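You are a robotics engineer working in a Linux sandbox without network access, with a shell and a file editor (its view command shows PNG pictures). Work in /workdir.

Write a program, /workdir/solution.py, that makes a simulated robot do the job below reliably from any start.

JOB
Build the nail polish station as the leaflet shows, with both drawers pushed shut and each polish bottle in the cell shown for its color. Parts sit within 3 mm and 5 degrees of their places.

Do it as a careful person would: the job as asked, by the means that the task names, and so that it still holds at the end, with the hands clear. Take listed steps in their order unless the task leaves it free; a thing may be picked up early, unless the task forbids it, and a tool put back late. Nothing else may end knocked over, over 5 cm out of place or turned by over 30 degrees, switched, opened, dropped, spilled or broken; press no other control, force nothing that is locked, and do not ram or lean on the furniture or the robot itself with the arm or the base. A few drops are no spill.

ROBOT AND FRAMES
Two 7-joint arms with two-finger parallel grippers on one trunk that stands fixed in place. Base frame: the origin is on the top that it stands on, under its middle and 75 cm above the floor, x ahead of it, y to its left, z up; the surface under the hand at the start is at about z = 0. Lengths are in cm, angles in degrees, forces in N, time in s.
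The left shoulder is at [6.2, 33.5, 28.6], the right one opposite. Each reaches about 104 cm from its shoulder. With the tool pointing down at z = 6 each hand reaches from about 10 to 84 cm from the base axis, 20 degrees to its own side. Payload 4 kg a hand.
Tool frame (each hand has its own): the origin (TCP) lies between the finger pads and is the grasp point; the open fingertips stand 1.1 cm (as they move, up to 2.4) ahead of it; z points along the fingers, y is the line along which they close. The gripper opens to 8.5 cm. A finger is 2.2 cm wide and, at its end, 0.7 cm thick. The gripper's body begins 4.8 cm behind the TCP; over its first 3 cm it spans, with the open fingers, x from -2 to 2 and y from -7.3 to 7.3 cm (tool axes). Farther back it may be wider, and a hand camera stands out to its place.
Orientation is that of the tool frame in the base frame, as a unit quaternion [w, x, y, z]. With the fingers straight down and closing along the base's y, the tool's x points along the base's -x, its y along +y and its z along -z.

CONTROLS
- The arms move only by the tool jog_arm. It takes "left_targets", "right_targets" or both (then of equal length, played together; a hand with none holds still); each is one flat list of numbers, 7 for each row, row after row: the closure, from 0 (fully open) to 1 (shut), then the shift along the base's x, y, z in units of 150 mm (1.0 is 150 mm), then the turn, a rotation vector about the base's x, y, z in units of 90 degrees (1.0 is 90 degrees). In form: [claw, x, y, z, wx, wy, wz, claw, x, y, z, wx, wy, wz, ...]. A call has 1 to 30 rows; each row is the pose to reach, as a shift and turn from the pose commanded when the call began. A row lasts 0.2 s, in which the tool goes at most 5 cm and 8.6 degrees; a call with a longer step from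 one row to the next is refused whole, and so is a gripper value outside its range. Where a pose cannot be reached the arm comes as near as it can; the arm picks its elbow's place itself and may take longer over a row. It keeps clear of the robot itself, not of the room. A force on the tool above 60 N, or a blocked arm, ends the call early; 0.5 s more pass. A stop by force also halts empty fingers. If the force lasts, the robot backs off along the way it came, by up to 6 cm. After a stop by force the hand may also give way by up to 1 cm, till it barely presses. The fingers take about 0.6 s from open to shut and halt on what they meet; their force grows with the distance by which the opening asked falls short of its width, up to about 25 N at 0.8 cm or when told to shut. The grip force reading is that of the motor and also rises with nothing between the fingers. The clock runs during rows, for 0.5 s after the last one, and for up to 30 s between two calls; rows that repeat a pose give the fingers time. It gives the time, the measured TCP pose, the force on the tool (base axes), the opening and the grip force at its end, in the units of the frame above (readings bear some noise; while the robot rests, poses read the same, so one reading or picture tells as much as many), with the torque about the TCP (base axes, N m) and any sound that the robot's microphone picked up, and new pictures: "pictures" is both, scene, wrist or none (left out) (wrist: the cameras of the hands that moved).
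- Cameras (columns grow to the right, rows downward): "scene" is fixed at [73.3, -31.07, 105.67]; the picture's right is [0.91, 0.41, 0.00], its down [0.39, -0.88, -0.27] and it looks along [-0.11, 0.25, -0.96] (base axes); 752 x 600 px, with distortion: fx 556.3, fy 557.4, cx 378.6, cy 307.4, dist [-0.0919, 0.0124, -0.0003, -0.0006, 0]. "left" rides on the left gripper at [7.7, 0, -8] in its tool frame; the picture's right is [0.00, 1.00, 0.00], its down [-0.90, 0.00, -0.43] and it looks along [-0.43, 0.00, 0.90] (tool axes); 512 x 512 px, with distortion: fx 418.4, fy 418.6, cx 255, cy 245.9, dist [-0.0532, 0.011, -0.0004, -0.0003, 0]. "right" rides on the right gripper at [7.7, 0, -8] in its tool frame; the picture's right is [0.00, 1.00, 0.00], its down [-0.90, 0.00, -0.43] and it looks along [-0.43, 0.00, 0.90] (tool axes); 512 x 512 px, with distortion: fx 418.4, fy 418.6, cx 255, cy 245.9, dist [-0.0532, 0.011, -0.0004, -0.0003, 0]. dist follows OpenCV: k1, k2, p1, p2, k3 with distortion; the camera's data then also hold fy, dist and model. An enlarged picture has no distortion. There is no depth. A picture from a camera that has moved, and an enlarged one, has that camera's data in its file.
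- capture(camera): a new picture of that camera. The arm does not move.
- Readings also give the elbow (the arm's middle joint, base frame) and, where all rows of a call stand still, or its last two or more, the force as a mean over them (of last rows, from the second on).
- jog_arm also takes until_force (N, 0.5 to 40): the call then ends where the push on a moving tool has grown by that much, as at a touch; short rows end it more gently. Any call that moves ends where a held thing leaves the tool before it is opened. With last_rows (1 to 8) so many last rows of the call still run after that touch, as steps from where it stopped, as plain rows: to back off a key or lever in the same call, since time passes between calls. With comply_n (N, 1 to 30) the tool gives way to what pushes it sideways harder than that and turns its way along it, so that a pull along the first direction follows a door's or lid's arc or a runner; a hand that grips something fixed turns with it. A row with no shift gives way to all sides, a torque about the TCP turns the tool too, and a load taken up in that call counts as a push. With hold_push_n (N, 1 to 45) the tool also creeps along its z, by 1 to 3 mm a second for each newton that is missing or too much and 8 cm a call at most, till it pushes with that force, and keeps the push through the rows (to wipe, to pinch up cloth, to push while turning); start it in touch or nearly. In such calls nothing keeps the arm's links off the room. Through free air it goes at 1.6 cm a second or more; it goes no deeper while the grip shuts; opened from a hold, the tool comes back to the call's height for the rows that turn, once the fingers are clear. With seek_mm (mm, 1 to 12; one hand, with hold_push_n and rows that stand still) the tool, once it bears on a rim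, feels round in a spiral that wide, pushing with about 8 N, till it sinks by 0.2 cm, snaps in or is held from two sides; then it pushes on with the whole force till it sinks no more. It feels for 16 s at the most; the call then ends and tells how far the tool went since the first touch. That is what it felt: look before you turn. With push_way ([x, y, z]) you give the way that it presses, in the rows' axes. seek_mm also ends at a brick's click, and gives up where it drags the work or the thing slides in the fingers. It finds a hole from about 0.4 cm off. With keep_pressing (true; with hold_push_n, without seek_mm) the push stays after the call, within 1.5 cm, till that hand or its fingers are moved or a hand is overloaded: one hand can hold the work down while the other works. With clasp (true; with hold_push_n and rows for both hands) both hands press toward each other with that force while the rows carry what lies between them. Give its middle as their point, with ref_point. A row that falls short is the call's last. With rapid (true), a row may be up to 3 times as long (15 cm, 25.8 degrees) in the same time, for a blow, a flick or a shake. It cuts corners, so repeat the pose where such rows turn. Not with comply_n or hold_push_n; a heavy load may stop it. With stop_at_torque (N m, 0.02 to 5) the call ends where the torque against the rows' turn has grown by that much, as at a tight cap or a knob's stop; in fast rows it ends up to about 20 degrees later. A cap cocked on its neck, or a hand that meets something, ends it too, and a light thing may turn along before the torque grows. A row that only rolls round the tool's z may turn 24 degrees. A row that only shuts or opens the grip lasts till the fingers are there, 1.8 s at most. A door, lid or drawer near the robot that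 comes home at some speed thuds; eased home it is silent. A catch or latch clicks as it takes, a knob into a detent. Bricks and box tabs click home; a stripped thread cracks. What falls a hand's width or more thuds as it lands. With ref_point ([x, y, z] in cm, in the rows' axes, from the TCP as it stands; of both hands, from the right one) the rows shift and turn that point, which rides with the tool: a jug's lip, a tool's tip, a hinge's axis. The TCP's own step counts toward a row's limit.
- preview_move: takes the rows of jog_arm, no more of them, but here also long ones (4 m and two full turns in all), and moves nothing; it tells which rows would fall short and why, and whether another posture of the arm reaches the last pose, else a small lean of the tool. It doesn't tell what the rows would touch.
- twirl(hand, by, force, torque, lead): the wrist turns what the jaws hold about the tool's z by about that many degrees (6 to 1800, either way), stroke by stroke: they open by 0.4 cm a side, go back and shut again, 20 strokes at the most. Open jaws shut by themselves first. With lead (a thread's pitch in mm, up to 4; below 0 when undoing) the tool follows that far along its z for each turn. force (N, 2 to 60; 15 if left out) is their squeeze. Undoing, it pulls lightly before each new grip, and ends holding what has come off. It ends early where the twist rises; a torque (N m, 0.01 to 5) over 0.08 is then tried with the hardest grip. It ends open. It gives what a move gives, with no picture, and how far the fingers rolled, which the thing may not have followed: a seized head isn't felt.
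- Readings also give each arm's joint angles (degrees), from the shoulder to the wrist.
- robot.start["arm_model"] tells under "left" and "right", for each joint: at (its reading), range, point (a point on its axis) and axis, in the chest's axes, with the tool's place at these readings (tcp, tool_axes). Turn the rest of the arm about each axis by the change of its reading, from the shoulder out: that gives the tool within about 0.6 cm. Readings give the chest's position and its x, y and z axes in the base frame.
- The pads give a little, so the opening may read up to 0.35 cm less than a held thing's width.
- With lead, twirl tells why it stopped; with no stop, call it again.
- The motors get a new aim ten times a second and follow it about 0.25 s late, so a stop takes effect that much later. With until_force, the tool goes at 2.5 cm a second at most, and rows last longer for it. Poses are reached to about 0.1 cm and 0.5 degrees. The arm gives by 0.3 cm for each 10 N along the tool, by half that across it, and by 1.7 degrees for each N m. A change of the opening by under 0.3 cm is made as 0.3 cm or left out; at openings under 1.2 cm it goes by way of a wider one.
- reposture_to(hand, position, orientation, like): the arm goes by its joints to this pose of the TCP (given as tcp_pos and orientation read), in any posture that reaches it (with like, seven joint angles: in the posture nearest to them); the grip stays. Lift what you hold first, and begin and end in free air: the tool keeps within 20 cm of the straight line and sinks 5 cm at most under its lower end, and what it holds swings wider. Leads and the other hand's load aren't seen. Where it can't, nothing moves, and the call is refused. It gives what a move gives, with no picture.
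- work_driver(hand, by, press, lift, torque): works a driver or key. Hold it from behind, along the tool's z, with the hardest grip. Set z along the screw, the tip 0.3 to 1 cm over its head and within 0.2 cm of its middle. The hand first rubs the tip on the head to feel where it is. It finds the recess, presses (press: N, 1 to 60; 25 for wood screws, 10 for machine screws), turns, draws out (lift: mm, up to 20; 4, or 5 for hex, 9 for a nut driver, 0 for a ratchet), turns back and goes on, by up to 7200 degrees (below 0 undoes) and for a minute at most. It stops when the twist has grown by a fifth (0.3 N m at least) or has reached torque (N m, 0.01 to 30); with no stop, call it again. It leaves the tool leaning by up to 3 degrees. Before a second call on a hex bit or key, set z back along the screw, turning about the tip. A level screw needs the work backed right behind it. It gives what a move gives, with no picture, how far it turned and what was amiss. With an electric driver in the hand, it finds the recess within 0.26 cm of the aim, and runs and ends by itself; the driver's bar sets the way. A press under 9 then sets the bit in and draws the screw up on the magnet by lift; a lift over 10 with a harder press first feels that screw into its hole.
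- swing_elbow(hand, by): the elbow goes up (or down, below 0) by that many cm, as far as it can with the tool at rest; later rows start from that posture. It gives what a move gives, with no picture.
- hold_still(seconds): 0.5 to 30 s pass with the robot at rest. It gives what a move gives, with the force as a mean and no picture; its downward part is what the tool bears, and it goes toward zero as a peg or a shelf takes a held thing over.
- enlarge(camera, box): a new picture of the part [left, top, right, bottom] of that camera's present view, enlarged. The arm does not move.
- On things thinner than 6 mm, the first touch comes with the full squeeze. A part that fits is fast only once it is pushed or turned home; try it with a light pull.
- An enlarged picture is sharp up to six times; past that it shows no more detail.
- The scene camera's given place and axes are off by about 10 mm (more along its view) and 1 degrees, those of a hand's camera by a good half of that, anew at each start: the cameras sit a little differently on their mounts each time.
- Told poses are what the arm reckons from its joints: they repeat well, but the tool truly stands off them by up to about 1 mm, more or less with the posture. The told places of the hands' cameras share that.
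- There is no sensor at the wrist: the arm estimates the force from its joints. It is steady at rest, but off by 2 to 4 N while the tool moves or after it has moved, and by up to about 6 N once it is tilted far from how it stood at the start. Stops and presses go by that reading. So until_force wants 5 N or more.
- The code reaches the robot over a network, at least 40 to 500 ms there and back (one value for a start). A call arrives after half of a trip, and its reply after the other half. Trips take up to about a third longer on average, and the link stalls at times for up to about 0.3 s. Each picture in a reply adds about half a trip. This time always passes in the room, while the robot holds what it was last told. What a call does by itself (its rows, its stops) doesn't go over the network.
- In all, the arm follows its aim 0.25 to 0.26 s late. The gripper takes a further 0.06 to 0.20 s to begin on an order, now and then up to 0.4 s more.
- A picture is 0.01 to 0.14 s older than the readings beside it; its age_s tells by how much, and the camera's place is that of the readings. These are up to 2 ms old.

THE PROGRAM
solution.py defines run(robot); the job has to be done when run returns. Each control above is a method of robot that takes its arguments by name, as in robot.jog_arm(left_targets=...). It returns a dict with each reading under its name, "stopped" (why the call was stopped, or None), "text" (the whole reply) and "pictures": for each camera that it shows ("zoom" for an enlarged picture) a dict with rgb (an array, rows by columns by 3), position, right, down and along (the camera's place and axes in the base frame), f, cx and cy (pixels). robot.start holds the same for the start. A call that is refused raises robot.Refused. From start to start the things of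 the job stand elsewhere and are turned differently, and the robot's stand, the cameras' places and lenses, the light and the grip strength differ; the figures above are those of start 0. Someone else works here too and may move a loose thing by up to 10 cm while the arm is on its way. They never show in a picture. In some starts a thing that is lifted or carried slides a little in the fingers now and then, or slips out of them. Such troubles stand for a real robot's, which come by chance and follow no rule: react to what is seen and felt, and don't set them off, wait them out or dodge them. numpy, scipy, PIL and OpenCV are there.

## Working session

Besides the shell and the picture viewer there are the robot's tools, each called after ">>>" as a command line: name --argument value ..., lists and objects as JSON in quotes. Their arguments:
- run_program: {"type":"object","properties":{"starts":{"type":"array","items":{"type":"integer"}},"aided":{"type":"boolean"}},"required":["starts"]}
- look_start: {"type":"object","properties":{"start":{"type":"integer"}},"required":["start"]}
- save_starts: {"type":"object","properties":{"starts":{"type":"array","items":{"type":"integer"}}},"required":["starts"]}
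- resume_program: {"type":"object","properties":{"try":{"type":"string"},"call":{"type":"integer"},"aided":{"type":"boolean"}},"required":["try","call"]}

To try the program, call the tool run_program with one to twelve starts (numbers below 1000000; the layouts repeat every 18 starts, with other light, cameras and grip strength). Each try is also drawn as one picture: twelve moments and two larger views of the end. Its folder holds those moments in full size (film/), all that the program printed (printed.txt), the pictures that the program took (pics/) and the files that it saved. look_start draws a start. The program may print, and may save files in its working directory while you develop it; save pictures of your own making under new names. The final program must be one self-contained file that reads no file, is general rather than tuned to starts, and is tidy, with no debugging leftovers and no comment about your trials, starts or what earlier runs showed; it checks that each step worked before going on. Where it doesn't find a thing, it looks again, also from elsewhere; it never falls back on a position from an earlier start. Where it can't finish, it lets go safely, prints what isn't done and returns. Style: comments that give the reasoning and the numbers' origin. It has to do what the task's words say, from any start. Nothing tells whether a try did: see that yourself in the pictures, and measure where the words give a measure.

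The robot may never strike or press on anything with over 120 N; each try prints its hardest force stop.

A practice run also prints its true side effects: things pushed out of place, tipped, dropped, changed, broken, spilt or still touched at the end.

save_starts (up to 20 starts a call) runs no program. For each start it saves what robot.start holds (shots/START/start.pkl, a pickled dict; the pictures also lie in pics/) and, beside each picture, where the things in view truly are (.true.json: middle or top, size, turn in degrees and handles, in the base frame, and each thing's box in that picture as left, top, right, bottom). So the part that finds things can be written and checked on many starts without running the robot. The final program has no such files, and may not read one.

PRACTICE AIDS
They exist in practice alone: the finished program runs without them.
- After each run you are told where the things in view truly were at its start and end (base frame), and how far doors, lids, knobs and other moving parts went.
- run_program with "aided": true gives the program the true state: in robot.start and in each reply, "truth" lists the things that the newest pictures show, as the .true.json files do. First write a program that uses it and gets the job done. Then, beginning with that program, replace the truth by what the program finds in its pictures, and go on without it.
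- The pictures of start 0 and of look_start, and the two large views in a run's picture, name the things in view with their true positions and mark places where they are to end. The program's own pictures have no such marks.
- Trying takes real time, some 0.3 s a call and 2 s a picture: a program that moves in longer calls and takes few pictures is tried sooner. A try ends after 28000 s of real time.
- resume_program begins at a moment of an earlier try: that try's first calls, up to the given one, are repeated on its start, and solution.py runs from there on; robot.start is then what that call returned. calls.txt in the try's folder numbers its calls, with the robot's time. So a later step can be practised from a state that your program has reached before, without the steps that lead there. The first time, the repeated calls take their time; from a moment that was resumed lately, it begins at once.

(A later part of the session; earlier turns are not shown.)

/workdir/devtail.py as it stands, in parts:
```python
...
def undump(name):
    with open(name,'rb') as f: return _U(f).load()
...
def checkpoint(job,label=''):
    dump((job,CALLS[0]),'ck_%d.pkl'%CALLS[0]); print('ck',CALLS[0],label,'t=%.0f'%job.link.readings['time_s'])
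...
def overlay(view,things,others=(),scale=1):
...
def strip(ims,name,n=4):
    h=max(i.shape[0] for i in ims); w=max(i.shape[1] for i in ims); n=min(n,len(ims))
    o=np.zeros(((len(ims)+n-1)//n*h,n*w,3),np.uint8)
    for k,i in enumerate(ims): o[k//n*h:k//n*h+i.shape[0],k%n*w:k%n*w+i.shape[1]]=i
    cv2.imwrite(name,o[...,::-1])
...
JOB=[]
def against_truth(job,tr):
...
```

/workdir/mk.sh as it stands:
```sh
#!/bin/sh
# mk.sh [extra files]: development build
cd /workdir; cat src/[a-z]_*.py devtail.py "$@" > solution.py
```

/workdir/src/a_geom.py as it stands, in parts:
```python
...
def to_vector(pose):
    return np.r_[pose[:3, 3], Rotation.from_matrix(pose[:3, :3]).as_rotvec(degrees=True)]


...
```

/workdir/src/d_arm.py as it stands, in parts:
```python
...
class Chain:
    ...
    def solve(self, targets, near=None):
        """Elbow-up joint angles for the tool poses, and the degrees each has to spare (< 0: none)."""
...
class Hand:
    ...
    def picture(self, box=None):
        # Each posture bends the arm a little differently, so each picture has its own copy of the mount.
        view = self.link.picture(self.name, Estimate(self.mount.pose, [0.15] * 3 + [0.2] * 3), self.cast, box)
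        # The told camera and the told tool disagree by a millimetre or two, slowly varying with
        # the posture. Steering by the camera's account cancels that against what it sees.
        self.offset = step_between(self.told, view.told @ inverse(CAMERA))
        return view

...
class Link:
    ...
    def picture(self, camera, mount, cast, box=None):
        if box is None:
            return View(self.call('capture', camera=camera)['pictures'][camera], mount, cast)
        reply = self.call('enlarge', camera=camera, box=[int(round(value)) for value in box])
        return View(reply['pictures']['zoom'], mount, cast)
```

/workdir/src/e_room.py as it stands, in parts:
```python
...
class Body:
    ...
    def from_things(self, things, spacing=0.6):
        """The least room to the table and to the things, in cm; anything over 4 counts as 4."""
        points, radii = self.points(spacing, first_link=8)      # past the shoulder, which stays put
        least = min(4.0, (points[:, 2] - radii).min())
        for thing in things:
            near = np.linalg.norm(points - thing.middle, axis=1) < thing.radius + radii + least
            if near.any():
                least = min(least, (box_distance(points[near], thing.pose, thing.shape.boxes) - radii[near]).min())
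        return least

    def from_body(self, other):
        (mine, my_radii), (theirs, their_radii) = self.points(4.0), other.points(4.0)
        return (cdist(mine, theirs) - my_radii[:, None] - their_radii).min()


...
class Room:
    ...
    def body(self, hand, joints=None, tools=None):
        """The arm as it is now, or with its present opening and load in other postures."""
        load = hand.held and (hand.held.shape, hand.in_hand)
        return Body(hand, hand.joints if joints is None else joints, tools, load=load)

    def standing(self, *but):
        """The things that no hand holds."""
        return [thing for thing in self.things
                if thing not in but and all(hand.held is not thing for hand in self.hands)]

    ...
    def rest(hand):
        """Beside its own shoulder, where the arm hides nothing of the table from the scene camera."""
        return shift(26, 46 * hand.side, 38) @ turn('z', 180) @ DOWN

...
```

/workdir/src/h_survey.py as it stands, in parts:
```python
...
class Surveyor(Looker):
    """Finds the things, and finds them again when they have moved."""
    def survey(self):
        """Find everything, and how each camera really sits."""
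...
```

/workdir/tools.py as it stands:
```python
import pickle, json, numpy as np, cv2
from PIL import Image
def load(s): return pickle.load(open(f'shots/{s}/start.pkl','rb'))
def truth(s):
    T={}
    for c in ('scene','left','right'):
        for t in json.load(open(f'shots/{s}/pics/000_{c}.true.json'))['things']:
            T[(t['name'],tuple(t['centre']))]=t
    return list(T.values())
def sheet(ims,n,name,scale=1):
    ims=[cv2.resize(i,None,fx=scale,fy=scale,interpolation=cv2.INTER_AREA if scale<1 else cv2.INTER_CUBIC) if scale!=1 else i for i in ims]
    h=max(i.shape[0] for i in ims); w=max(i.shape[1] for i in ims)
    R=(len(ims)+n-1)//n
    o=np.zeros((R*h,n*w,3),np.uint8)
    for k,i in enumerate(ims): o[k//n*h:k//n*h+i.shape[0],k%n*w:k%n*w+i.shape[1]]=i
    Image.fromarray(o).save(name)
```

>>> run_program --starts '[1,2,3,5,6,7,8,9]' --aided true

```text
start 1: the program ran to its end; ended at 260 s after 108 calls; force stops 0; side effects: none; picture: runs/011_start1/film.png
truly, at the start (base frame, cm): station base middle [48.9, -4.7, 0.9], turned 70.0 degrees; short panel middle [81.2, -29.1, 3.1], turned 135.0 degrees; short panel middle [75.5, -23.5, 3.1], turned 135.0 degrees; short panel middle [69.9, -17.8, 3.1], turned 135.0 degrees; long panel middle [68.2, -27.9, 3.1], turned 135.0 degrees; bamboo tray middle [24.7, 8.1, 2.8], turned 137.0 degrees; small drawer middle [38.4, 13.9, 2.7], turned 137.0 degrees; small drawer middle [29.6, 22.1, 2.7], turned 137.0 degrees; long divider middle [65.4, -30.8, 1.9], turned 135.0 degrees; short divider middle [78.3, -26.3, 1.9], turned 135.0 degrees; short divider middle [72.7, -20.6, 1.9], turned 135.0 degrees; short divider middle [67.0, -15.0, 1.9], turned 135.0 degrees; polish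 bottle middle [78.6, -13.3, 4.8], turned 135.0 degrees; polish bottle middle [36.4, 32.6, 4.4], turned -125.0 degrees; polish bottle middle [46.2, 20.0, 4.4], turned -32.0 degrees; polish bottle middle [81.4, -35.0, 3.6], turned 139.0 degrees
truly, at the end (base frame, cm): station base middle [48.9, -4.7, 0.9], turned 70.0 degrees; short panel middle [81.2, -29.1, 3.1], turned 135.0 degrees; short panel middle [75.5, -23.5, 3.1], turned 135.0 degrees; short panel middle [69.9, -17.8, 3.1], turned 135.0 degrees; long panel middle [68.2, -27.9, 3.1], turned 135.0 degrees; bamboo tray middle [24.7, 8.1, 2.8], turned 137.0 degrees; small drawer middle [38.4, 13.9, 2.7], turned 137.0 degrees; small drawer middle [29.6, 22.1, 2.7], turned 137.0 degrees; long divider middle [65.4, -30.8, 1.9], turned 135.0 degrees; short divider middle [78.3, -26.3, 1.9], turned 135.0 degrees; short divider middle [72.7, -20.6, 1.9], turned 135.0 degrees; short divider middle [67.0, -15.0, 1.9], turned 135.0 degrees; polish bottle middle [78.6, -13.3, 4.8], turned 135.0 degrees; polish bottle middle [36.4, 32.6, 4.4], turned -125.0 degrees; polish bottle middle [46.2, 20.0, 4.4], turned -32.0 degrees; polish bottle middle [81.4, -35.0, 3.6], turned 139.0 degrees
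bas 0.1/1, lon 0.2/0, tra 0.2/0, dra 0.2/0, dra 0.2/0, red 0.1, ora 0.3, yel 0.2, gre 0.1 253 44
ck 107 surveyed t=238

start 2: the program crashed; ended at 41 s after 16 calls; force stops 0; side effects: none; picture: runs/011_start2/film.png
truly, at the start (base frame, cm): station base middle [54.3, -3.4, 0.9], turned -165.0 degrees; short panel middle [81.2, -29.1, 3.1], turned 135.0 degrees; short panel middle [75.5, -23.5, 3.1], turned 135.0 degrees; short panel middle [69.9, -17.8, 3.1], turned 135.0 degrees; long panel middle [68.2, -27.9, 3.1], turned 135.0 degrees; bamboo tray middle [18.2, 11.5, 2.8], turned -29.0 degrees; small drawer middle [38.7, 13.2, 2.7], turned 135.0 degrees; small drawer middle [30.2, 21.7, 2.7], turned 135.0 degrees; long divider middle [65.4, -30.8, 1.9], turned 135.0 degrees; short divider middle [78.3, -26.3, 1.9], turned 135.0 degrees; short divider middle [72.7, -20.6, 1.9], turned 135.0 degrees; short divider middle [67.0, -15.0, 1.9], turned 135.0 degrees; polish bottle middle [78.6, -13.3, 4.8], turned 135.0 degrees; polish bottle middle [20.6, 31.2, 1.7], turned 44.0 degrees; polish bottle middle [47.4, 22.5, 4.4], turned 113.0 degrees; polish bottle middle [86.8, -30.1, 3.6], turned 148.0 degrees
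truly, at the end (base frame, cm): station base middle [54.3, -3.4, 0.9], turned -165.0 degrees; short panel middle [81.2, -29.1, 3.1], turned 135.0 degrees; short panel middle [75.5, -23.5, 3.1], turned 135.0 degrees; short panel middle [69.9, -17.8, 3.1], turned 135.0 degrees; long panel middle [68.2, -27.9, 3.1], turned 135.0 degrees; bamboo tray middle [18.2, 11.5, 2.8], turned -29.0 degrees; small drawer middle [38.7, 13.2, 2.7], turned 135.0 degrees; small drawer middle [30.2, 21.7, 2.7], turned 135.0 degrees; long divider middle [65.4, -30.8, 1.9], turned 135.0 degrees; short divider middle [78.3, -26.3, 1.9], turned 135.0 degrees; short divider middle [72.7, -20.6, 1.9], turned 135.0 degrees; short divider middle [67.0, -15.0, 1.9], turned 135.0 degrees; polish bottle middle [78.6, -13.3, 4.8], turned 135.0 degrees; polish bottle middle [20.6, 31.2, 1.7], turned 44.0 degrees; polish bottle middle [47.4, 22.5, 4.4], turned 113.0 degrees; polish bottle middle [86.8, -30.1, 3.6], turned 148.0 degrees
Traceback (most recent call last):
  File "solution.py", line 1448, in run
    t0=time.time(); job=Surveyor(robot); JOB.append(job); job.survey()
                                                          ~~~~~~~~~~^^
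  File "solution.py", line 1200, in survey
    self.calibrate(hand)
    ~~~~~~~~~~~~~~^^^^^^
  File "solution.py", line 1269, in calibrate
    self.locate(base)
    ~~~~~~~~~~~^^^^^^
  File "solution.py", line 1299, in locate
    self.clear_view()
    ~~~~~~~~~~~~~~~^^
  File "solution.py", line 1243, in clear_view
    self.park(hand)
    ~~~~~~~~~^^^^^^
  File "solution.py", line 956, in park
    self.travel(hand, self.rest(hand))
    ~~~~~~~~~~~^^^^^^^^^^^^^^^^^^^^^^^
  File "solution.py", line 930, in travel
    raise Trouble(f'there is no clear way for the {hand.name} hand')
<run_path>.Trouble: there is no clear way for the left hand

start 3: the program crashed; ended at 172 s after 57 calls; force stops 0; side effects: none; picture: runs/011_start3/film.png
truly, at the start (base frame, cm): station base middle [56.3, 2.7, 0.9], turned -71.0 degrees; short panel middle [81.2, -29.1, 3.1], turned 135.0 degrees; short panel middle [75.5, -23.5, 3.1], turned 135.0 degrees; short panel middle [69.9, -17.8, 3.1], turned 135.0 degrees; long panel middle [68.2, -27.9, 3.1], turned 135.0 degrees; bamboo tray middle [19.0, 6.2, 2.8], turned -138.0 degrees; small drawer middle [38.7, 13.2, 2.7], turned 135.0 degrees; small drawer middle [30.2, 21.7, 2.7], turned 135.0 degrees; long divider middle [65.4, -30.8, 1.9], turned 135.0 degrees; short divider middle [78.3, -26.3, 1.9], turned 135.0 degrees; short divider middle [72.7, -20.6, 1.9], turned 135.0 degrees; short divider middle [67.0, -15.0, 1.9], turned 135.0 degrees; polish bottle middle [79.8, -12.7, 4.8], turned -165.0 degrees; polish bottle middle [22.7, 33.2, 1.7], turned -143.0 degrees; polish bottle middle [43.5, 22.3, 4.4], turned 135.0 degrees; polish bottle middle [91.5, -25.2, 3.6], turned -129.0 degrees
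truly, at the end (base frame, cm): station base middle [56.3, 2.7, 0.9], turned -71.0 degrees; short panel middle [81.2, -29.1, 3.1], turned 135.0 degrees; short panel middle [75.5, -23.5, 3.1], turned 135.0 degrees; short panel middle [69.9, -17.8, 3.1], turned 135.0 degrees; long panel middle [68.2, -27.9, 3.1], turned 135.0 degrees; bamboo tray middle [19.0, 6.2, 2.8], turned -138.0 degrees; small drawer middle [38.7, 13.2, 2.7], turned 135.0 degrees; small drawer middle [30.2, 21.7, 2.7], turned 135.0 degrees; long divider middle [65.4, -30.8, 1.9], turned 135.0 degrees; short divider middle [78.3, -26.3, 1.9], turned 135.0 degrees; short divider middle [72.7, -20.6, 1.9], turned 135.0 degrees; short divider middle [67.0, -15.0, 1.9], turned 135.0 degrees; polish bottle middle [79.8, -12.7, 4.8], turned -165.0 degrees; polish bottle middle [22.7, 33.2, 1.7], turned -143.0 degrees; polish bottle middle [43.5, 22.3, 4.4], turned 135.0 degrees; polish bottle middle [91.5, -25.2, 3.6], turned -129.0 degrees
Traceback (most recent call last):
  File "solution.py", line 1448, in run
    t0=time.time(); job=Surveyor(robot); JOB.append(job); job.survey()
                                                          ~~~~~~~~~~^^
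  File "solution.py", line 1201, in survey
    self.park(hand)
    ~~~~~~~~~^^^^^^
  File "solution.py", line 956, in park
    self.travel(hand, self.rest(hand))
    ~~~~~~~~~~~^^^^^^^^^^^^^^^^^^^^^^^
  File "solution.py", line 930, in travel
    raise Trouble(f'there is no clear way for the {hand.name} hand')
<run_path>.Trouble: there is no clear way for the right hand

start 5: the program ran to its end; ended at 132 s after 62 calls; force stops 0; side effects: none; picture: runs/011_start5/film.png
truly, at the start (base frame, cm): station base middle [47.6, -3.5, 0.9], turned 91.0 degrees; short panel middle [51.8, -43.0, 3.1], turned 90.0 degrees; short panel middle [51.8, -35.0, 3.1], turned 90.0 degrees; short panel middle [51.8, -27.0, 3.1], turned 90.0 degrees; long panel middle [43.5, -33.0, 3.1], turned 90.0 degrees; bamboo tray middle [35.7, 32.4, 2.8], turned -102.0 degrees; small drawer middle [51.7, 17.0, 2.7], turned 90.0 degrees; small drawer middle [51.7, 29.0, 2.7], turned 90.0 degrees; long divider middle [39.5, -33.0, 1.9], turned 90.0 degrees; short divider middle [51.8, -39.0, 1.9], turned 90.0 degrees; short divider middle [51.8, -31.0, 1.9], turned 90.0 degrees; short divider middle [51.8, -23.0, 1.9], turned 90.0 degrees; polish bottle middle [61.2, -30.0, 4.8], turned 90.0 degrees; polish bottle middle [64.2, 32.6, 4.4], turned 94.0 degrees; polish bottle middle [59.0, 39.1, 3.6], turned 140.0 degrees; polish bottle middle [61.2, -42.0, 4.8], turned 90.0 degrees
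truly, at the end (base frame, cm): station base middle [47.6, -3.5, 0.9], turned 91.0 degrees; short panel middle [51.8, -43.0, 3.1], turned 90.0 degrees; short panel middle [51.8, -35.0, 3.1], turned 90.0 degrees; short panel middle [51.8, -27.0, 3.1], turned 90.0 degrees; long panel middle [43.5, -33.0, 3.1], turned 90.0 degrees; bamboo tray middle [35.7, 32.4, 2.8], turned -102.0 degrees; small drawer middle [51.7, 17.0, 2.7], turned 90.0 degrees; small drawer middle [51.7, 29.0, 2.7], turned 90.0 degrees; long divider middle [39.5, -33.0, 1.9], turned 90.0 degrees; short divider middle [51.8, -39.0, 1.9], turned 90.0 degrees; short divider middle [51.8, -31.0, 1.9], turned 90.0 degrees; short divider middle [51.8, -23.0, 1.9], turned 90.0 degrees; polish bottle middle [61.2, -30.0, 4.8], turned 90.0 degrees; polish bottle middle [64.2, 32.6, 4.4], turned 94.0 degrees; polish bottle middle [59.0, 39.1, 3.6], turned 140.0 degrees; polish bottle middle [61.2, -42.0, 4.8], turned 90.0 degrees
bas 0.1/1, lon 0.2/0, tra 0.4/0, dra 0.3/0, dra 0.4/0, red 0.3, ora 0.5, yel 1.2, gre 0.3 150 28
ck 61 surveyed t=104

start 6: the program ran to its end; ended at 109 s after 54 calls; force stops 0; side effects: none; picture: runs/011_start6/film.png
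truly, at the start (base frame, cm): station base middle [46.6, -1.2, 0.9], turned 35.0 degrees; short panel middle [74.1, -22.1, 3.1], turned 135.0 degrees; short panel middle [68.4, -16.4, 3.1], turned 135.0 degrees; short panel middle [62.8, -10.7, 3.1], turned 135.0 degrees; long panel middle [61.2, -20.9, 3.1], turned 135.0 degrees; bamboo tray middle [17.8, 15.0, 2.8], turned 135.0 degrees; small drawer middle [31.6, 20.3, 2.7], turned 135.0 degrees; small drawer middle [25.0, 30.5, 2.7], turned 126.0 degrees; long divider middle [58.3, -23.7, 1.9], turned 135.0 degrees; short divider middle [71.3, -19.2, 1.9], turned 135.0 degrees; short divider middle [65.6, -13.6, 1.9], turned 135.0 degrees; short divider middle [60.0, -7.9, 1.9], turned 135.0 degrees; polish bottle middle [71.6, -6.2, 4.8], turned 135.0 degrees; polish bottle middle [15.2, 32.7, 3.6], turned -27.0 degrees; polish bottle middle [39.7, 29.3, 4.4], turned 91.0 degrees; polish bottle middle [87.8, -21.4, 1.7], turned 43.0 degrees
truly, at the end (base frame, cm): station base middle [46.6, -1.2, 0.9], turned 35.0 degrees; short panel middle [74.1, -22.1, 3.1], turned 135.0 degrees; short panel middle [68.4, -16.4, 3.1], turned 135.0 degrees; short panel middle [62.8, -10.7, 3.1], turned 135.0 degrees; long panel middle [61.2, -20.9, 3.1], turned 135.0 degrees; bamboo tray middle [17.8, 15.0, 2.8], turned 135.0 degrees; small drawer middle [31.6, 20.3, 2.7], turned 135.0 degrees; small drawer middle [25.0, 30.5, 2.7], turned 126.0 degrees; long divider middle [58.3, -23.7, 1.9], turned 135.0 degrees; short divider middle [71.3, -19.2, 1.9], turned 135.0 degrees; short divider middle [65.6, -13.6, 1.9], turned 135.0 degrees; short divider middle [60.0, -7.9, 1.9], turned 135.0 degrees; polish bottle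 middle [71.6, -6.2, 4.8], turned 135.0 degrees; polish bottle middle [15.2, 32.7, 3.6], turned -27.0 degrees; polish bottle middle [39.7, 29.3, 4.4], turned 91.0 degrees; polish bottle middle [87.8, -21.4, 1.7], turned 43.0 degrees
bas 0.0/0, lon 0.1/0, tra 0.3/0, dra 0.2/0, dra 0.3/0, red 0.1, ora 0.3, yel 0.2, gre 0.3 134 27
ck 53 surveyed t=85

start 7: the program crashed; ended at 139 s after 45 calls; force stops 0; side effects: none; picture: runs/011_start7/film.png
truly, at the start (base frame, cm): station base middle [57.8, -0.5, 0.9], turned -152.0 degrees; short panel middle [81.2, -29.1, 3.1], turned 135.0 degrees; short panel middle [75.5, -23.5, 3.1], turned 135.0 degrees; short panel middle [69.9, -17.8, 3.1], turned 135.0 degrees; long panel middle [68.2, -27.9, 3.1], turned 135.0 degrees; bamboo tray middle [24.9, 7.9, 2.8], turned 135.0 degrees; small drawer middle [38.7, 13.2, 2.7], turned 135.0 degrees; small drawer middle [26.5, 25.6, 2.7], turned 132.0 degrees; long divider middle [65.4, -30.8, 1.9], turned 135.0 degrees; short divider middle [78.3, -26.3, 1.9], turned 135.0 degrees; short divider middle [72.7, -20.6, 1.9], turned 135.0 degrees; short divider middle [67.0, -15.0, 1.9], turned 135.0 degrees; polish bottle middle [78.6, -13.3, 4.8], turned 135.0 degrees; polish bottle middle [27.8, 37.8, 1.7], turned 51.0 degrees; polish bottle middle [43.5, 22.3, 4.4], turned 135.0 degrees; polish bottle middle [88.8, -28.6, 3.6], turned -168.0 degrees
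truly, at the end (base frame, cm): station base middle [57.8, -0.5, 0.9], turned -152.0 degrees; short panel middle [81.2, -29.1, 3.1], turned 135.0 degrees; short panel middle [75.5, -23.5, 3.1], turned 135.0 degrees; short panel middle [69.9, -17.8, 3.1], turned 135.0 degrees; long panel middle [68.2, -27.9, 3.1], turned 135.0 degrees; bamboo tray middle [24.9, 7.9, 2.8], turned 135.0 degrees; small drawer middle [38.7, 13.2, 2.7], turned 135.0 degrees; small drawer middle [26.5, 25.6, 2.7], turned 132.0 degrees; long divider middle [65.4, -30.8, 1.9], turned 135.0 degrees; short divider middle [78.3, -26.3, 1.9], turned 135.0 degrees; short divider middle [72.7, -20.6, 1.9], turned 135.0 degrees; short divider middle [67.0, -15.0, 1.9], turned 135.0 degrees; polish bottle middle [78.6, -13.3, 4.8], turned 135.0 degrees; polish bottle middle [27.8, 37.8, 1.7], turned 51.0 degrees; polish bottle middle [43.5, 22.3, 4.4], turned 135.0 degrees; polish bottle middle [88.8, -28.6, 3.6], turned -168.0 degrees
Traceback (most recent call last):
  File "solution.py", line 1448, in run
    t0=time.time(); job=Surveyor(robot); JOB.append(job); job.survey()
                                                          ~~~~~~~~~~^^
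  File "solution.py", line 1200, in survey
    self.calibrate(hand)
    ~~~~~~~~~~~~~~^^^^^^
  File "solution.py", line 1269, in calibrate
    self.locate(base)
    ~~~~~~~~~~~^^^^^^
  File "solution.py", line 1299, in locate
    self.clear_view()
    ~~~~~~~~~~~~~~~^^
  File "solution.py", line 1243, in clear_view
    self.park(hand)
    ~~~~~~~~~^^^^^^
  File "solution.py", line 956, in park
    self.travel(hand, self.rest(hand))
    ~~~~~~~~~~~^^^^^^^^^^^^^^^^^^^^^^^
  File "solution.py", line 930, in travel
    raise Trouble(f'there is no clear way for the {hand.name} hand')
<run_path>.Trouble: there is no clear way for the right hand

start 8: the program ran to its end; ended at 136 s after 62 calls; force stops 0; side effects: none; picture: runs/011_start8/film.png
truly, at the start (base frame, cm): station base middle [47.3, -4.5, 0.9], turned -37.0 degrees; short panel middle [51.8, -43.0, 3.1], turned 90.0 degrees; short panel middle [51.8, -35.0, 3.1], turned 90.0 degrees; short panel middle [51.8, -27.0, 3.1], turned 90.0 degrees; long panel middle [43.5, -33.0, 3.1], turned 90.0 degrees; bamboo tray middle [36.4, 30.5, 2.8], turned -90.0 degrees; small drawer middle [51.4, 16.5, 2.7], turned 89.0 degrees; small drawer middle [51.5, 28.5, 2.7], turned 89.0 degrees; long divider middle [39.5, -33.0, 1.9], turned 90.0 degrees; short divider middle [51.8, -39.0, 1.9], turned 90.0 degrees; short divider middle [51.8, -31.0, 1.9], turned 90.0 degrees; short divider middle [51.8, -23.0, 1.9], turned 90.0 degrees; polish bottle middle [61.2, -30.0, 4.8], turned 90.0 degrees; polish bottle middle [61.4, 31.4, 4.4], turned 89.0 degrees; polish bottle middle [49.6, 39.3, 3.6], turned -178.0 degrees; polish bottle middle [48.9, -52.5, 1.7], turned -180.0 degrees
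truly, at the end (base frame, cm): station base middle [47.3, -4.5, 0.9], turned -37.0 degrees; short panel middle [51.8, -43.0, 3.1], turned 90.0 degrees; short panel middle [51.8, -35.0, 3.1], turned 90.0 degrees; short panel middle [51.8, -27.0, 3.1], turned 90.0 degrees; long panel middle [43.5, -33.0, 3.1], turned 90.0 degrees; bamboo tray middle [36.4, 30.5, 2.8], turned -90.0 degrees; small drawer middle [51.4, 16.5, 2.7], turned 89.0 degrees; small drawer middle [51.5, 28.5, 2.7], turned 89.0 degrees; long divider middle [39.5, -33.0, 1.9], turned 90.0 degrees; short divider middle [51.8, -39.0, 1.9], turned 90.0 degrees; short divider middle [51.8, -31.0, 1.9], turned 90.0 degrees; short divider middle [51.8, -23.0, 1.9], turned 90.0 degrees; polish bottle middle [61.2, -30.0, 4.8], turned 90.0 degrees; polish bottle middle [61.4, 31.4, 4.4], turned 89.0 degrees; polish bottle middle [49.6, 39.3, 3.6], turned -178.0 degrees; polish bottle middle [48.9, -52.5, 1.7], turned -180.0 degrees
bas 0.1/0, lon 0.1/-0, tra 0.2/-0, dra 0.4/0, dra 0.5/0, red 0.1, ora 0.2, yel 0.2, gre 0.3 151 29
ck 61 surveyed t=110

start 9: the program crashed; ended at 35 s after 12 calls; force stops 0; side effects: none; picture: runs/011_start9/film.png
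truly, at the start (base frame, cm): station base middle [59.7, -4.0, 0.9], turned -145.0 degrees; short panel middle [81.2, -29.1, 3.1], turned 135.0 degrees; short panel middle [75.5, -23.5, 3.1], turned 135.0 degrees; short panel middle [69.9, -17.8, 3.1], turned 135.0 degrees; long panel middle [68.2, -27.9, 3.1], turned 135.0 degrees; bamboo tray middle [20.3, 10.8, 2.8], turned 137.0 degrees; small drawer middle [40.1, 12.3, 2.7], turned 56.0 degrees; small drawer middle [30.3, 22.0, 2.7], turned 134.0 degrees; long divider middle [65.4, -30.8, 1.9], turned 135.0 degrees; short divider middle [78.3, -26.3, 1.9], turned 135.0 degrees; short divider middle [72.7, -20.6, 1.9], turned 135.0 degrees; short divider middle [67.0, -15.0, 1.9], turned 135.0 degrees; polish bottle middle [80.7, -12.0, 4.8], turned 127.0 degrees; polish bottle middle [35.2, 31.0, 4.4], turned 134.0 degrees; polish bottle middle [43.9, 25.9, 4.4], turned -140.0 degrees; polish bottle middle [90.1, -22.6, 4.8], turned -168.0 degrees
truly, at the end (base frame, cm): station base middle [59.7, -4.0, 0.9], turned -145.0 degrees; short panel middle [81.2, -29.1, 3.1], turned 135.0 degrees; short panel middle [75.5, -23.5, 3.1], turned 135.0 degrees; short panel middle [69.9, -17.8, 3.1], turned 135.0 degrees; long panel middle [68.2, -27.9, 3.1], turned 135.0 degrees; bamboo tray middle [20.3, 10.8, 2.8], turned 137.0 degrees; small drawer middle [40.1, 12.3, 2.7], turned 56.0 degrees; small drawer middle [30.3, 22.0, 2.7], turned 134.0 degrees; long divider middle [65.4, -30.8, 1.9], turned 135.0 degrees; short divider middle [78.3, -26.3, 1.9], turned 135.0 degrees; short divider middle [72.7, -20.6, 1.9], turned 135.0 degrees; short divider middle [67.0, -15.0, 1.9], turned 135.0 degrees; polish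 bottle middle [80.7, -12.0, 4.8], turned 127.0 degrees; polish bottle middle [35.2, 31.0, 4.4], turned 134.0 degrees; polish bottle middle [43.9, 25.9, 4.4], turned -140.0 degrees; polish bottle middle [90.1, -22.6, 4.8], turned -168.0 degrees
Traceback (most recent call last):
  File "solution.py", line 1448, in run
    t0=time.time(); job=Surveyor(robot); JOB.append(job); job.survey()
                                                          ~~~~~~~~~~^^
  File "solution.py", line 1200, in survey
    self.calibrate(hand)
    ~~~~~~~~~~~~~~^^^^^^
  File "solution.py", line 1269, in calibrate
    self.locate(base)
    ~~~~~~~~~~~^^^^^^
  File "solution.py", line 1299, in locate
    self.clear_view()
    ~~~~~~~~~~~~~~~^^
  File "solution.py", line 1243, in clear_view
    self.park(hand)
    ~~~~~~~~~^^^^^^
  File "solution.py", line 956, in park
    self.travel(hand, self.rest(hand))
    ~~~~~~~~~~~^^^^^^^^^^^^^^^^^^^^^^^
  File "solution.py", line 930, in travel
    raise Trouble(f'there is no clear way for the {hand.name} hand')
<run_path>.Trouble: there is no clear way for the left hand
```

```bash
cd /workdir && ls runs/011_start2 runs/011_start2/pics | head -40; cat runs/011_start2/calls.txt | cut -c1-200; cat runs/011_start2/trace.txt; python -c "
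from tools import *
import glob
ims=[]
for s in (2,3,7,9):
    f=sorted(glob.glob(f'runs/011_start{s}/pics/*scene.png'))
    print(f)
    ims.append(np.array(Image.open(f[-1]))[...,:3])
sheet(ims,2,'v/a.png')
"
```

```text
runs/011_start2:
calls.txt
film
film.png
pics
printed.txt
solution.py
tr
trace.txt

runs/011_start2/pics:
000_left.json
000_left.png
000_right.json
000_right.png
000_scene.json
000_scene.png
007_scene.json
007_scene.png
008_scene.json
008_scene.png
009_scene.json
009_scene.png
010_zoom.json
010_zoom.png
015_left.json
015_left.png
021_left.json
021_left.png
1 1.0 s jog_arm
2 2.4 s jog_arm
3 8.6 s reposture_to
4 14.8 s reposture_to
5 14.8 s capture
6 17.6 s capture
7 21.7 s capture
8 21.8 s enlarge
9 23.1 s jog_arm
10 28.2 s reposture_to
11 30.1 s jog_arm
12 30.2 s capture
13 34.4 s jog_arm
14 38.2 s reposture_to
15 40.9 s jog_arm
16 41.0 s capture
1 c8 settle base 0.86 644
['runs/011_start2/pics/000_scene.png', 'runs/011_start2/pics/007_scene.png', 'runs/011_start2/pics/008_scene.png', 'runs/011_start2/pics/009_scene.png']
['runs/011_start3/pics/000_scene.png', 'runs/011_start3/pics/007_scene.png', 'runs/011_start3/pics/008_scene.png', 'runs/011_start3/pics/009_scene.png', 'runs/011_start3/pics/052_scene.png', 'runs/011_start3/pics/053_scene.png']
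['runs/011_start7/pics/000_scene.png', 'runs/011_start7/pics/007_scene.png', 'runs/011_start7/pics/008_scene.png', 'runs/011_start7/pics/009_scene.png', 'runs/011_start7/pics/052_scene.png', 'runs/011_start7/pics/053_scene.png']
['runs/011_start9/pics/000_scene.png', 'runs/011_start9/pics/007_scene.png', 'runs/011_start9/pics/008_scene.png', 'runs/011_start9/pics/009_scene.png']
```

View /workdir/v/a.png

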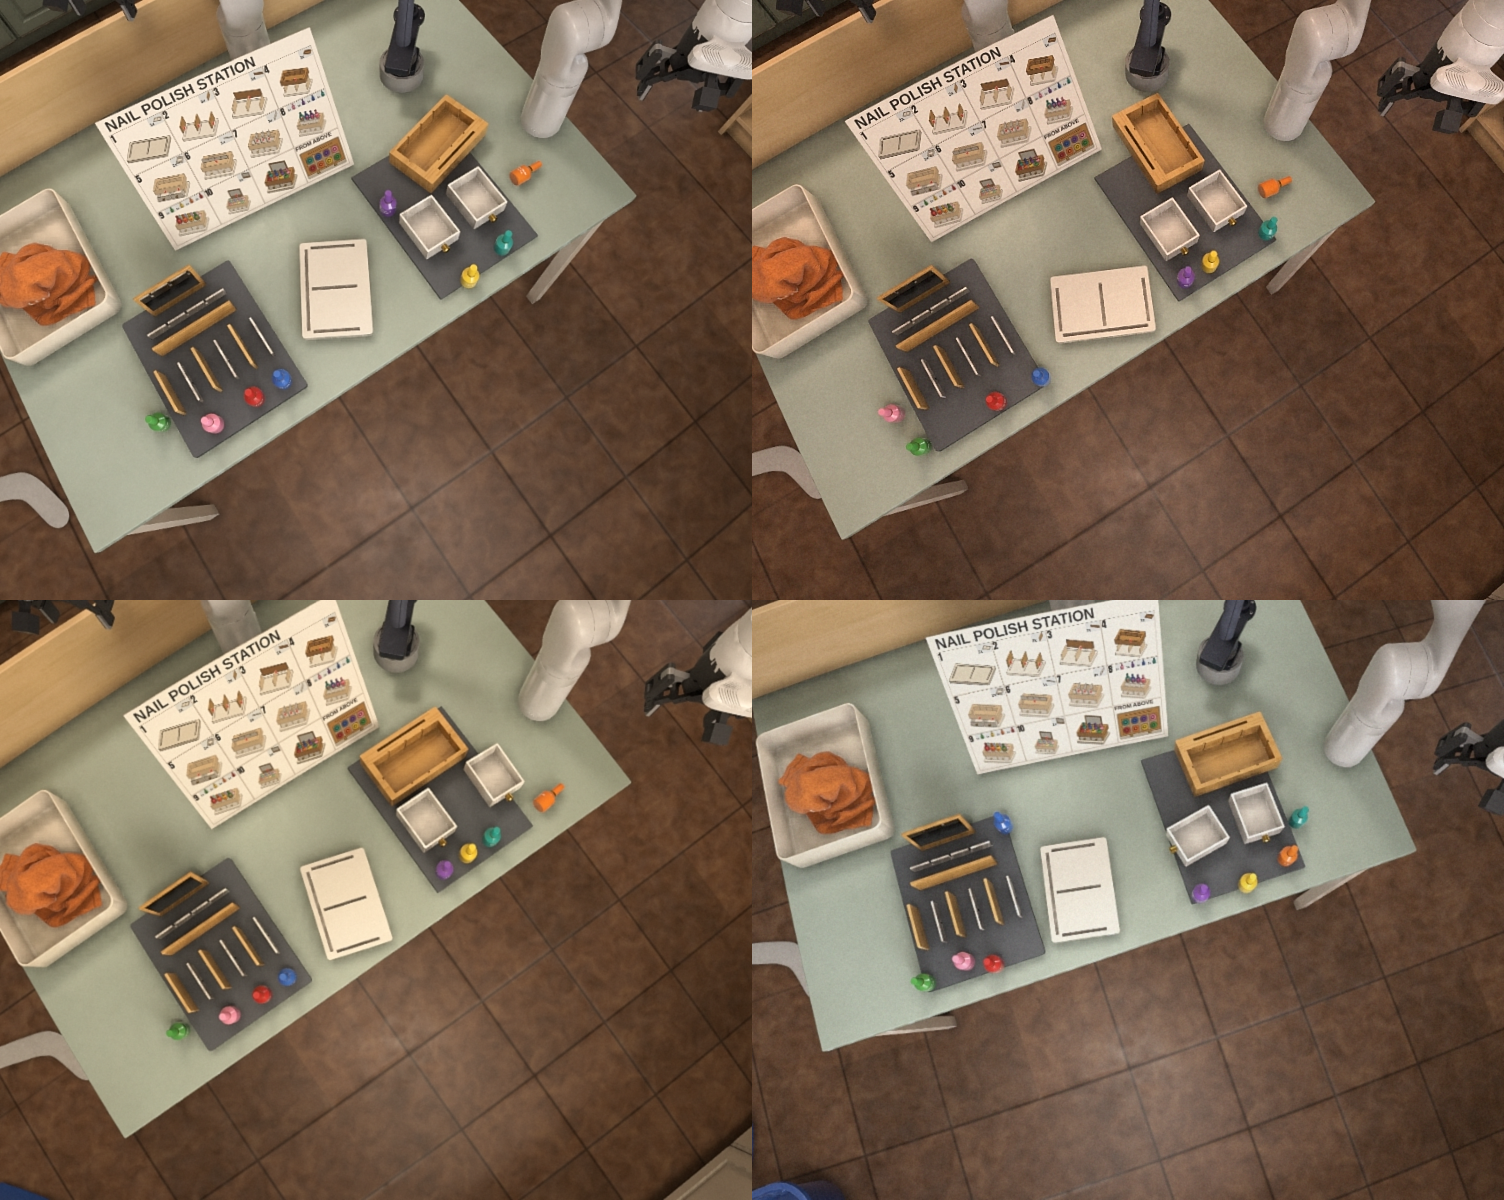

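```bash
cd /workdir && cat > exp.py <<'EOF'
def run(robot):
    t0=time.time(); job=Surveyor(robot); JOB.append(job)
    try: job.survey()
    except Trouble as e: print('TROUBLE',e); checkpoint(job,'failed'); return
    print(against_truth(job,robot.start['truth']),round(time.time()-t0),round(time.process_time()))
    checkpoint(job,'surveyed'); v=job.picture(); strip([overlay(v,job.things,job.things,1.5)],'o.png')
EOF
./mk.sh exp.py
```

```text
(no output)
```

>>> run_program --starts '[2,9]' --aided true

```text
start 2: the program ran to its end; ended at 145 s after 72 calls; force stops 0; side effects: none; picture: runs/012_start2/film.png
truly, at the start (base frame, cm): station base middle [54.3, -3.4, 0.9], turned -165.0 degrees; short panel middle [81.2, -29.1, 3.1], turned 135.0 degrees; short panel middle [75.5, -23.5, 3.1], turned 135.0 degrees; short panel middle [69.9, -17.8, 3.1], turned 135.0 degrees; long panel middle [68.2, -27.9, 3.1], turned 135.0 degrees; bamboo tray middle [18.2, 11.5, 2.8], turned -29.0 degrees; small drawer middle [38.7, 13.2, 2.7], turned 135.0 degrees; small drawer middle [30.2, 21.7, 2.7], turned 135.0 degrees; long divider middle [65.4, -30.8, 1.9], turned 135.0 degrees; short divider middle [78.3, -26.3, 1.9], turned 135.0 degrees; short divider middle [72.7, -20.6, 1.9], turned 135.0 degrees; short divider middle [67.0, -15.0, 1.9], turned 135.0 degrees; polish bottle middle [78.6, -13.3, 4.8], turned 135.0 degrees; polish bottle middle [20.6, 31.2, 1.7], turned 44.0 degrees; polish bottle middle [47.4, 22.5, 4.4], turned 113.0 degrees; polish bottle middle [86.8, -30.1, 3.6], turned 148.0 degrees
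truly, at the end (base frame, cm): station base middle [54.3, -3.4, 0.9], turned -165.0 degrees; short panel middle [81.2, -29.1, 3.1], turned 135.0 degrees; short panel middle [75.5, -23.5, 3.1], turned 135.0 degrees; short panel middle [69.9, -17.8, 3.1], turned 135.0 degrees; long panel middle [68.2, -27.9, 3.1], turned 135.0 degrees; bamboo tray middle [18.2, 11.5, 2.8], turned -29.0 degrees; small drawer middle [38.7, 13.2, 2.7], turned 135.0 degrees; small drawer middle [30.2, 21.7, 2.7], turned 135.0 degrees; long divider middle [65.4, -30.8, 1.9], turned 135.0 degrees; short divider middle [78.3, -26.3, 1.9], turned 135.0 degrees; short divider middle [72.7, -20.6, 1.9], turned 135.0 degrees; short divider middle [67.0, -15.0, 1.9], turned 135.0 degrees; polish bottle middle [78.6, -13.3, 4.8], turned 135.0 degrees; polish bottle middle [20.6, 31.2, 1.7], turned 44.0 degrees; polish bottle middle [47.4, 22.5, 4.4], turned 113.0 degrees; polish bottle middle [86.8, -30.1, 3.6], turned 148.0 degrees
bas 0.2/1, lon 0.5/0, tra 0.2/-0, dra 0.3/0, dra 0.4/0, red 0.2, ora 0.5, yel 0.3, gre 0.3 148 31
ck 71 surveyed t=126

start 9: the program ran to its end; ended at 115 s after 30 calls; force stops 0; side effects: none; picture: runs/012_start9/film.png
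truly, at the start (base frame, cm): station base middle [59.7, -4.0, 0.9], turned -145.0 degrees; short panel middle [81.2, -29.1, 3.1], turned 135.0 degrees; short panel middle [75.5, -23.5, 3.1], turned 135.0 degrees; short panel middle [69.9, -17.8, 3.1], turned 135.0 degrees; long panel middle [68.2, -27.9, 3.1], turned 135.0 degrees; bamboo tray middle [20.3, 10.8, 2.8], turned 137.0 degrees; small drawer middle [40.1, 12.3, 2.7], turned 56.0 degrees; small drawer middle [30.3, 22.0, 2.7], turned 134.0 degrees; long divider middle [65.4, -30.8, 1.9], turned 135.0 degrees; short divider middle [78.3, -26.3, 1.9], turned 135.0 degrees; short divider middle [72.7, -20.6, 1.9], turned 135.0 degrees; short divider middle [67.0, -15.0, 1.9], turned 135.0 degrees; polish bottle middle [80.7, -12.0, 4.8], turned 127.0 degrees; polish bottle middle [35.2, 31.0, 4.4], turned 134.0 degrees; polish bottle middle [43.9, 25.9, 4.4], turned -140.0 degrees; polish bottle middle [90.1, -22.6, 4.8], turned -168.0 degrees
truly, at the end (base frame, cm): station base middle [59.7, -4.0, 0.9], turned -145.0 degrees; short panel middle [81.2, -29.1, 3.1], turned 135.0 degrees; short panel middle [75.5, -23.5, 3.1], turned 135.0 degrees; short panel middle [69.9, -17.8, 3.1], turned 135.0 degrees; long panel middle [68.2, -27.9, 3.1], turned 135.0 degrees; bamboo tray middle [20.3, 10.8, 2.8], turned 137.0 degrees; small drawer middle [40.1, 12.3, 2.7], turned 56.0 degrees; small drawer middle [30.3, 22.0, 2.7], turned 134.0 degrees; long divider middle [65.4, -30.8, 1.9], turned 135.0 degrees; short divider middle [78.3, -26.3, 1.9], turned 135.0 degrees; short divider middle [72.7, -20.6, 1.9], turned 135.0 degrees; short divider middle [67.0, -15.0, 1.9], turned 135.0 degrees; polish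 bottle middle [80.7, -12.0, 4.8], turned 127.0 degrees; polish bottle middle [35.2, 31.0, 4.4], turned 134.0 degrees; polish bottle middle [43.9, 25.9, 4.4], turned -140.0 degrees; polish bottle middle [90.1, -22.6, 4.8], turned -168.0 degrees
TROUBLE there is no clear way for the left hand
ck 30 failed t=115
```

```bash
cd /workdir && cat > dv.py <<'EOF'
# offline: sources + devtail in one namespace
import glob, sys
for _f in sorted(glob.glob('/workdir/src/[a-z]_*.py'))+['/workdir/devtail.py']: exec(compile(open(_f).read(),_f,'exec'))
def TRACE(*a,**k): pass
EOF
cat > t1.py <<'EOF'
exec(open('dv.py').read())
job,_=undump('runs/012_start9/ck_30.pkl')
for h in job.hands:
    print(h.name,h.joints,to_vector(h.tool),h.chain.solve(h.tool), h.chain.solve(h.tool,h.joints))
print(job.hands[0].chain.limits.T)
h=job.hands[0]
tgt=job.rest(h); (last,),(spare,)=h.chain.solve(tgt); print(last,spare)
path=h.joints+np.linspace(0,1,30)[:,None]*(last-h.joints)
for q in path[::3]:
    b=job.body(h,q); print(b.tools[0][:3,3],round(b.from_things(job.standing(),1.5),1),round(b.from_body(job.body(job.hands[1])),1))
for t in job.things: print(t.name,t.middle)
EOF
python t1.py; cut -c1-100 runs/012_start9/calls.txt | tr '\n' ';'
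```

```text
left [  32.4   45.7    1.5   47.1   -0.7   87.7 -136.8] [  58.      0.72   25.47 -108.48 -142.8    -0.48] (array([[  31.94,   45.74,    0.08,   47.04,    0.31,   87.86, -137.44]]), array([29.14])) (array([[  31.94,   45.74,    0.08,   47.04,    0.31,   87.86, -137.44]]), array([29.14]))
right [-33.5 -10.3   0.  102.1  -0.1  88.2  33.6] [  26.01  -46.01   38.01 -179.89   -0.18    0.18] (array([[-33.44, -10.23,  -0.02, 102.1 ,  -0.04,  88.29,  33.55]]), array([28.71])) (array([[-33.42, -10.23,  -0.  , 102.1 ,  -0.03,  88.29,  33.55]]), array([28.71]))
[[-175. -126. -175.    2. -175. -117. -175.]
 [ 175.  126.  175.  145.  175.  117.  175.]]
[-33.4  -10.39  -0.03 102.24  -0.01  88.14  33.38] 28.8562241434293
[58.11  0.75 25.46] 1.1 41.2
[58.73  8.4  28.41] 1.8 47.9
[58.05 15.82 31.03] 2.4 50.4
[56.17 22.75 33.3 ] 3.0 52.0
[53.22 29.01 35.18] 3.5 53.1
[49.38 34.42 36.66] 4.0 53.6
[44.86 38.85 37.73] 4.0 53.5
[39.87 42.23 38.38] 4.0 52.6
[34.64 44.52 38.6 ] 4.0 50.9
[29.4  45.75 38.38] 4.0 48.5
mast [ 0.  0. 55.]
arm foot [ 6.18 33.51 16.  ]
arm foot [  5.64 -33.38  16.  ]
leaflet [ 26.49 -23.46  12.27]
base [58.94 -2.89  0.58]
1 1.4 s jog_arm;2 2.8 s jog_arm;3 9.3 s reposture_to;4 15.7 s reposture_to;5 15.8 s capture;6 18.2 s capture;7 22.6 s capture;8 22.7 s enlarge;9 25.8 s jog_arm;10 31.9 s reposture_to;11 34.3 s jog_arm;12 34.4 s capture;13 43.5 s jog_arm;14 58.1 s reposture_to;15 60.5 s jog_arm;16 60.6 s capture;17 62.8 s jog_arm;18 72.2 s reposture_to;19 73.0 s jog_arm;20 73.1 s capture;21 77.1 s capture;22 77.3 s enlarge;23 80.3 s jog_arm;24 86.4 s reposture_to;25 88.9 s jog_arm;26 89.0 s capture;27 97.8 s jog_arm;28 112.3 s reposture_to;29 114.8 s jog_arm;30 114.9 s capture;
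```

```bash
cd /workdir && sed -i 's/self.points(spacing, first_link=8)      # past the shoulder, which stays put/self.points(spacing, first_link=10)     # from near the elbow: the shoulder stays put/' src/e_room.py && ./mk.sh exp.py && grep -n first_link src/e_room.py
```

```text
26:    def points(self, spacing, first_link=0):
32:        links = self.links[:, first_link:]
38:        points, radii = self.points(spacing, first_link=10)     # from near the elbow: the shoulder stays put
```

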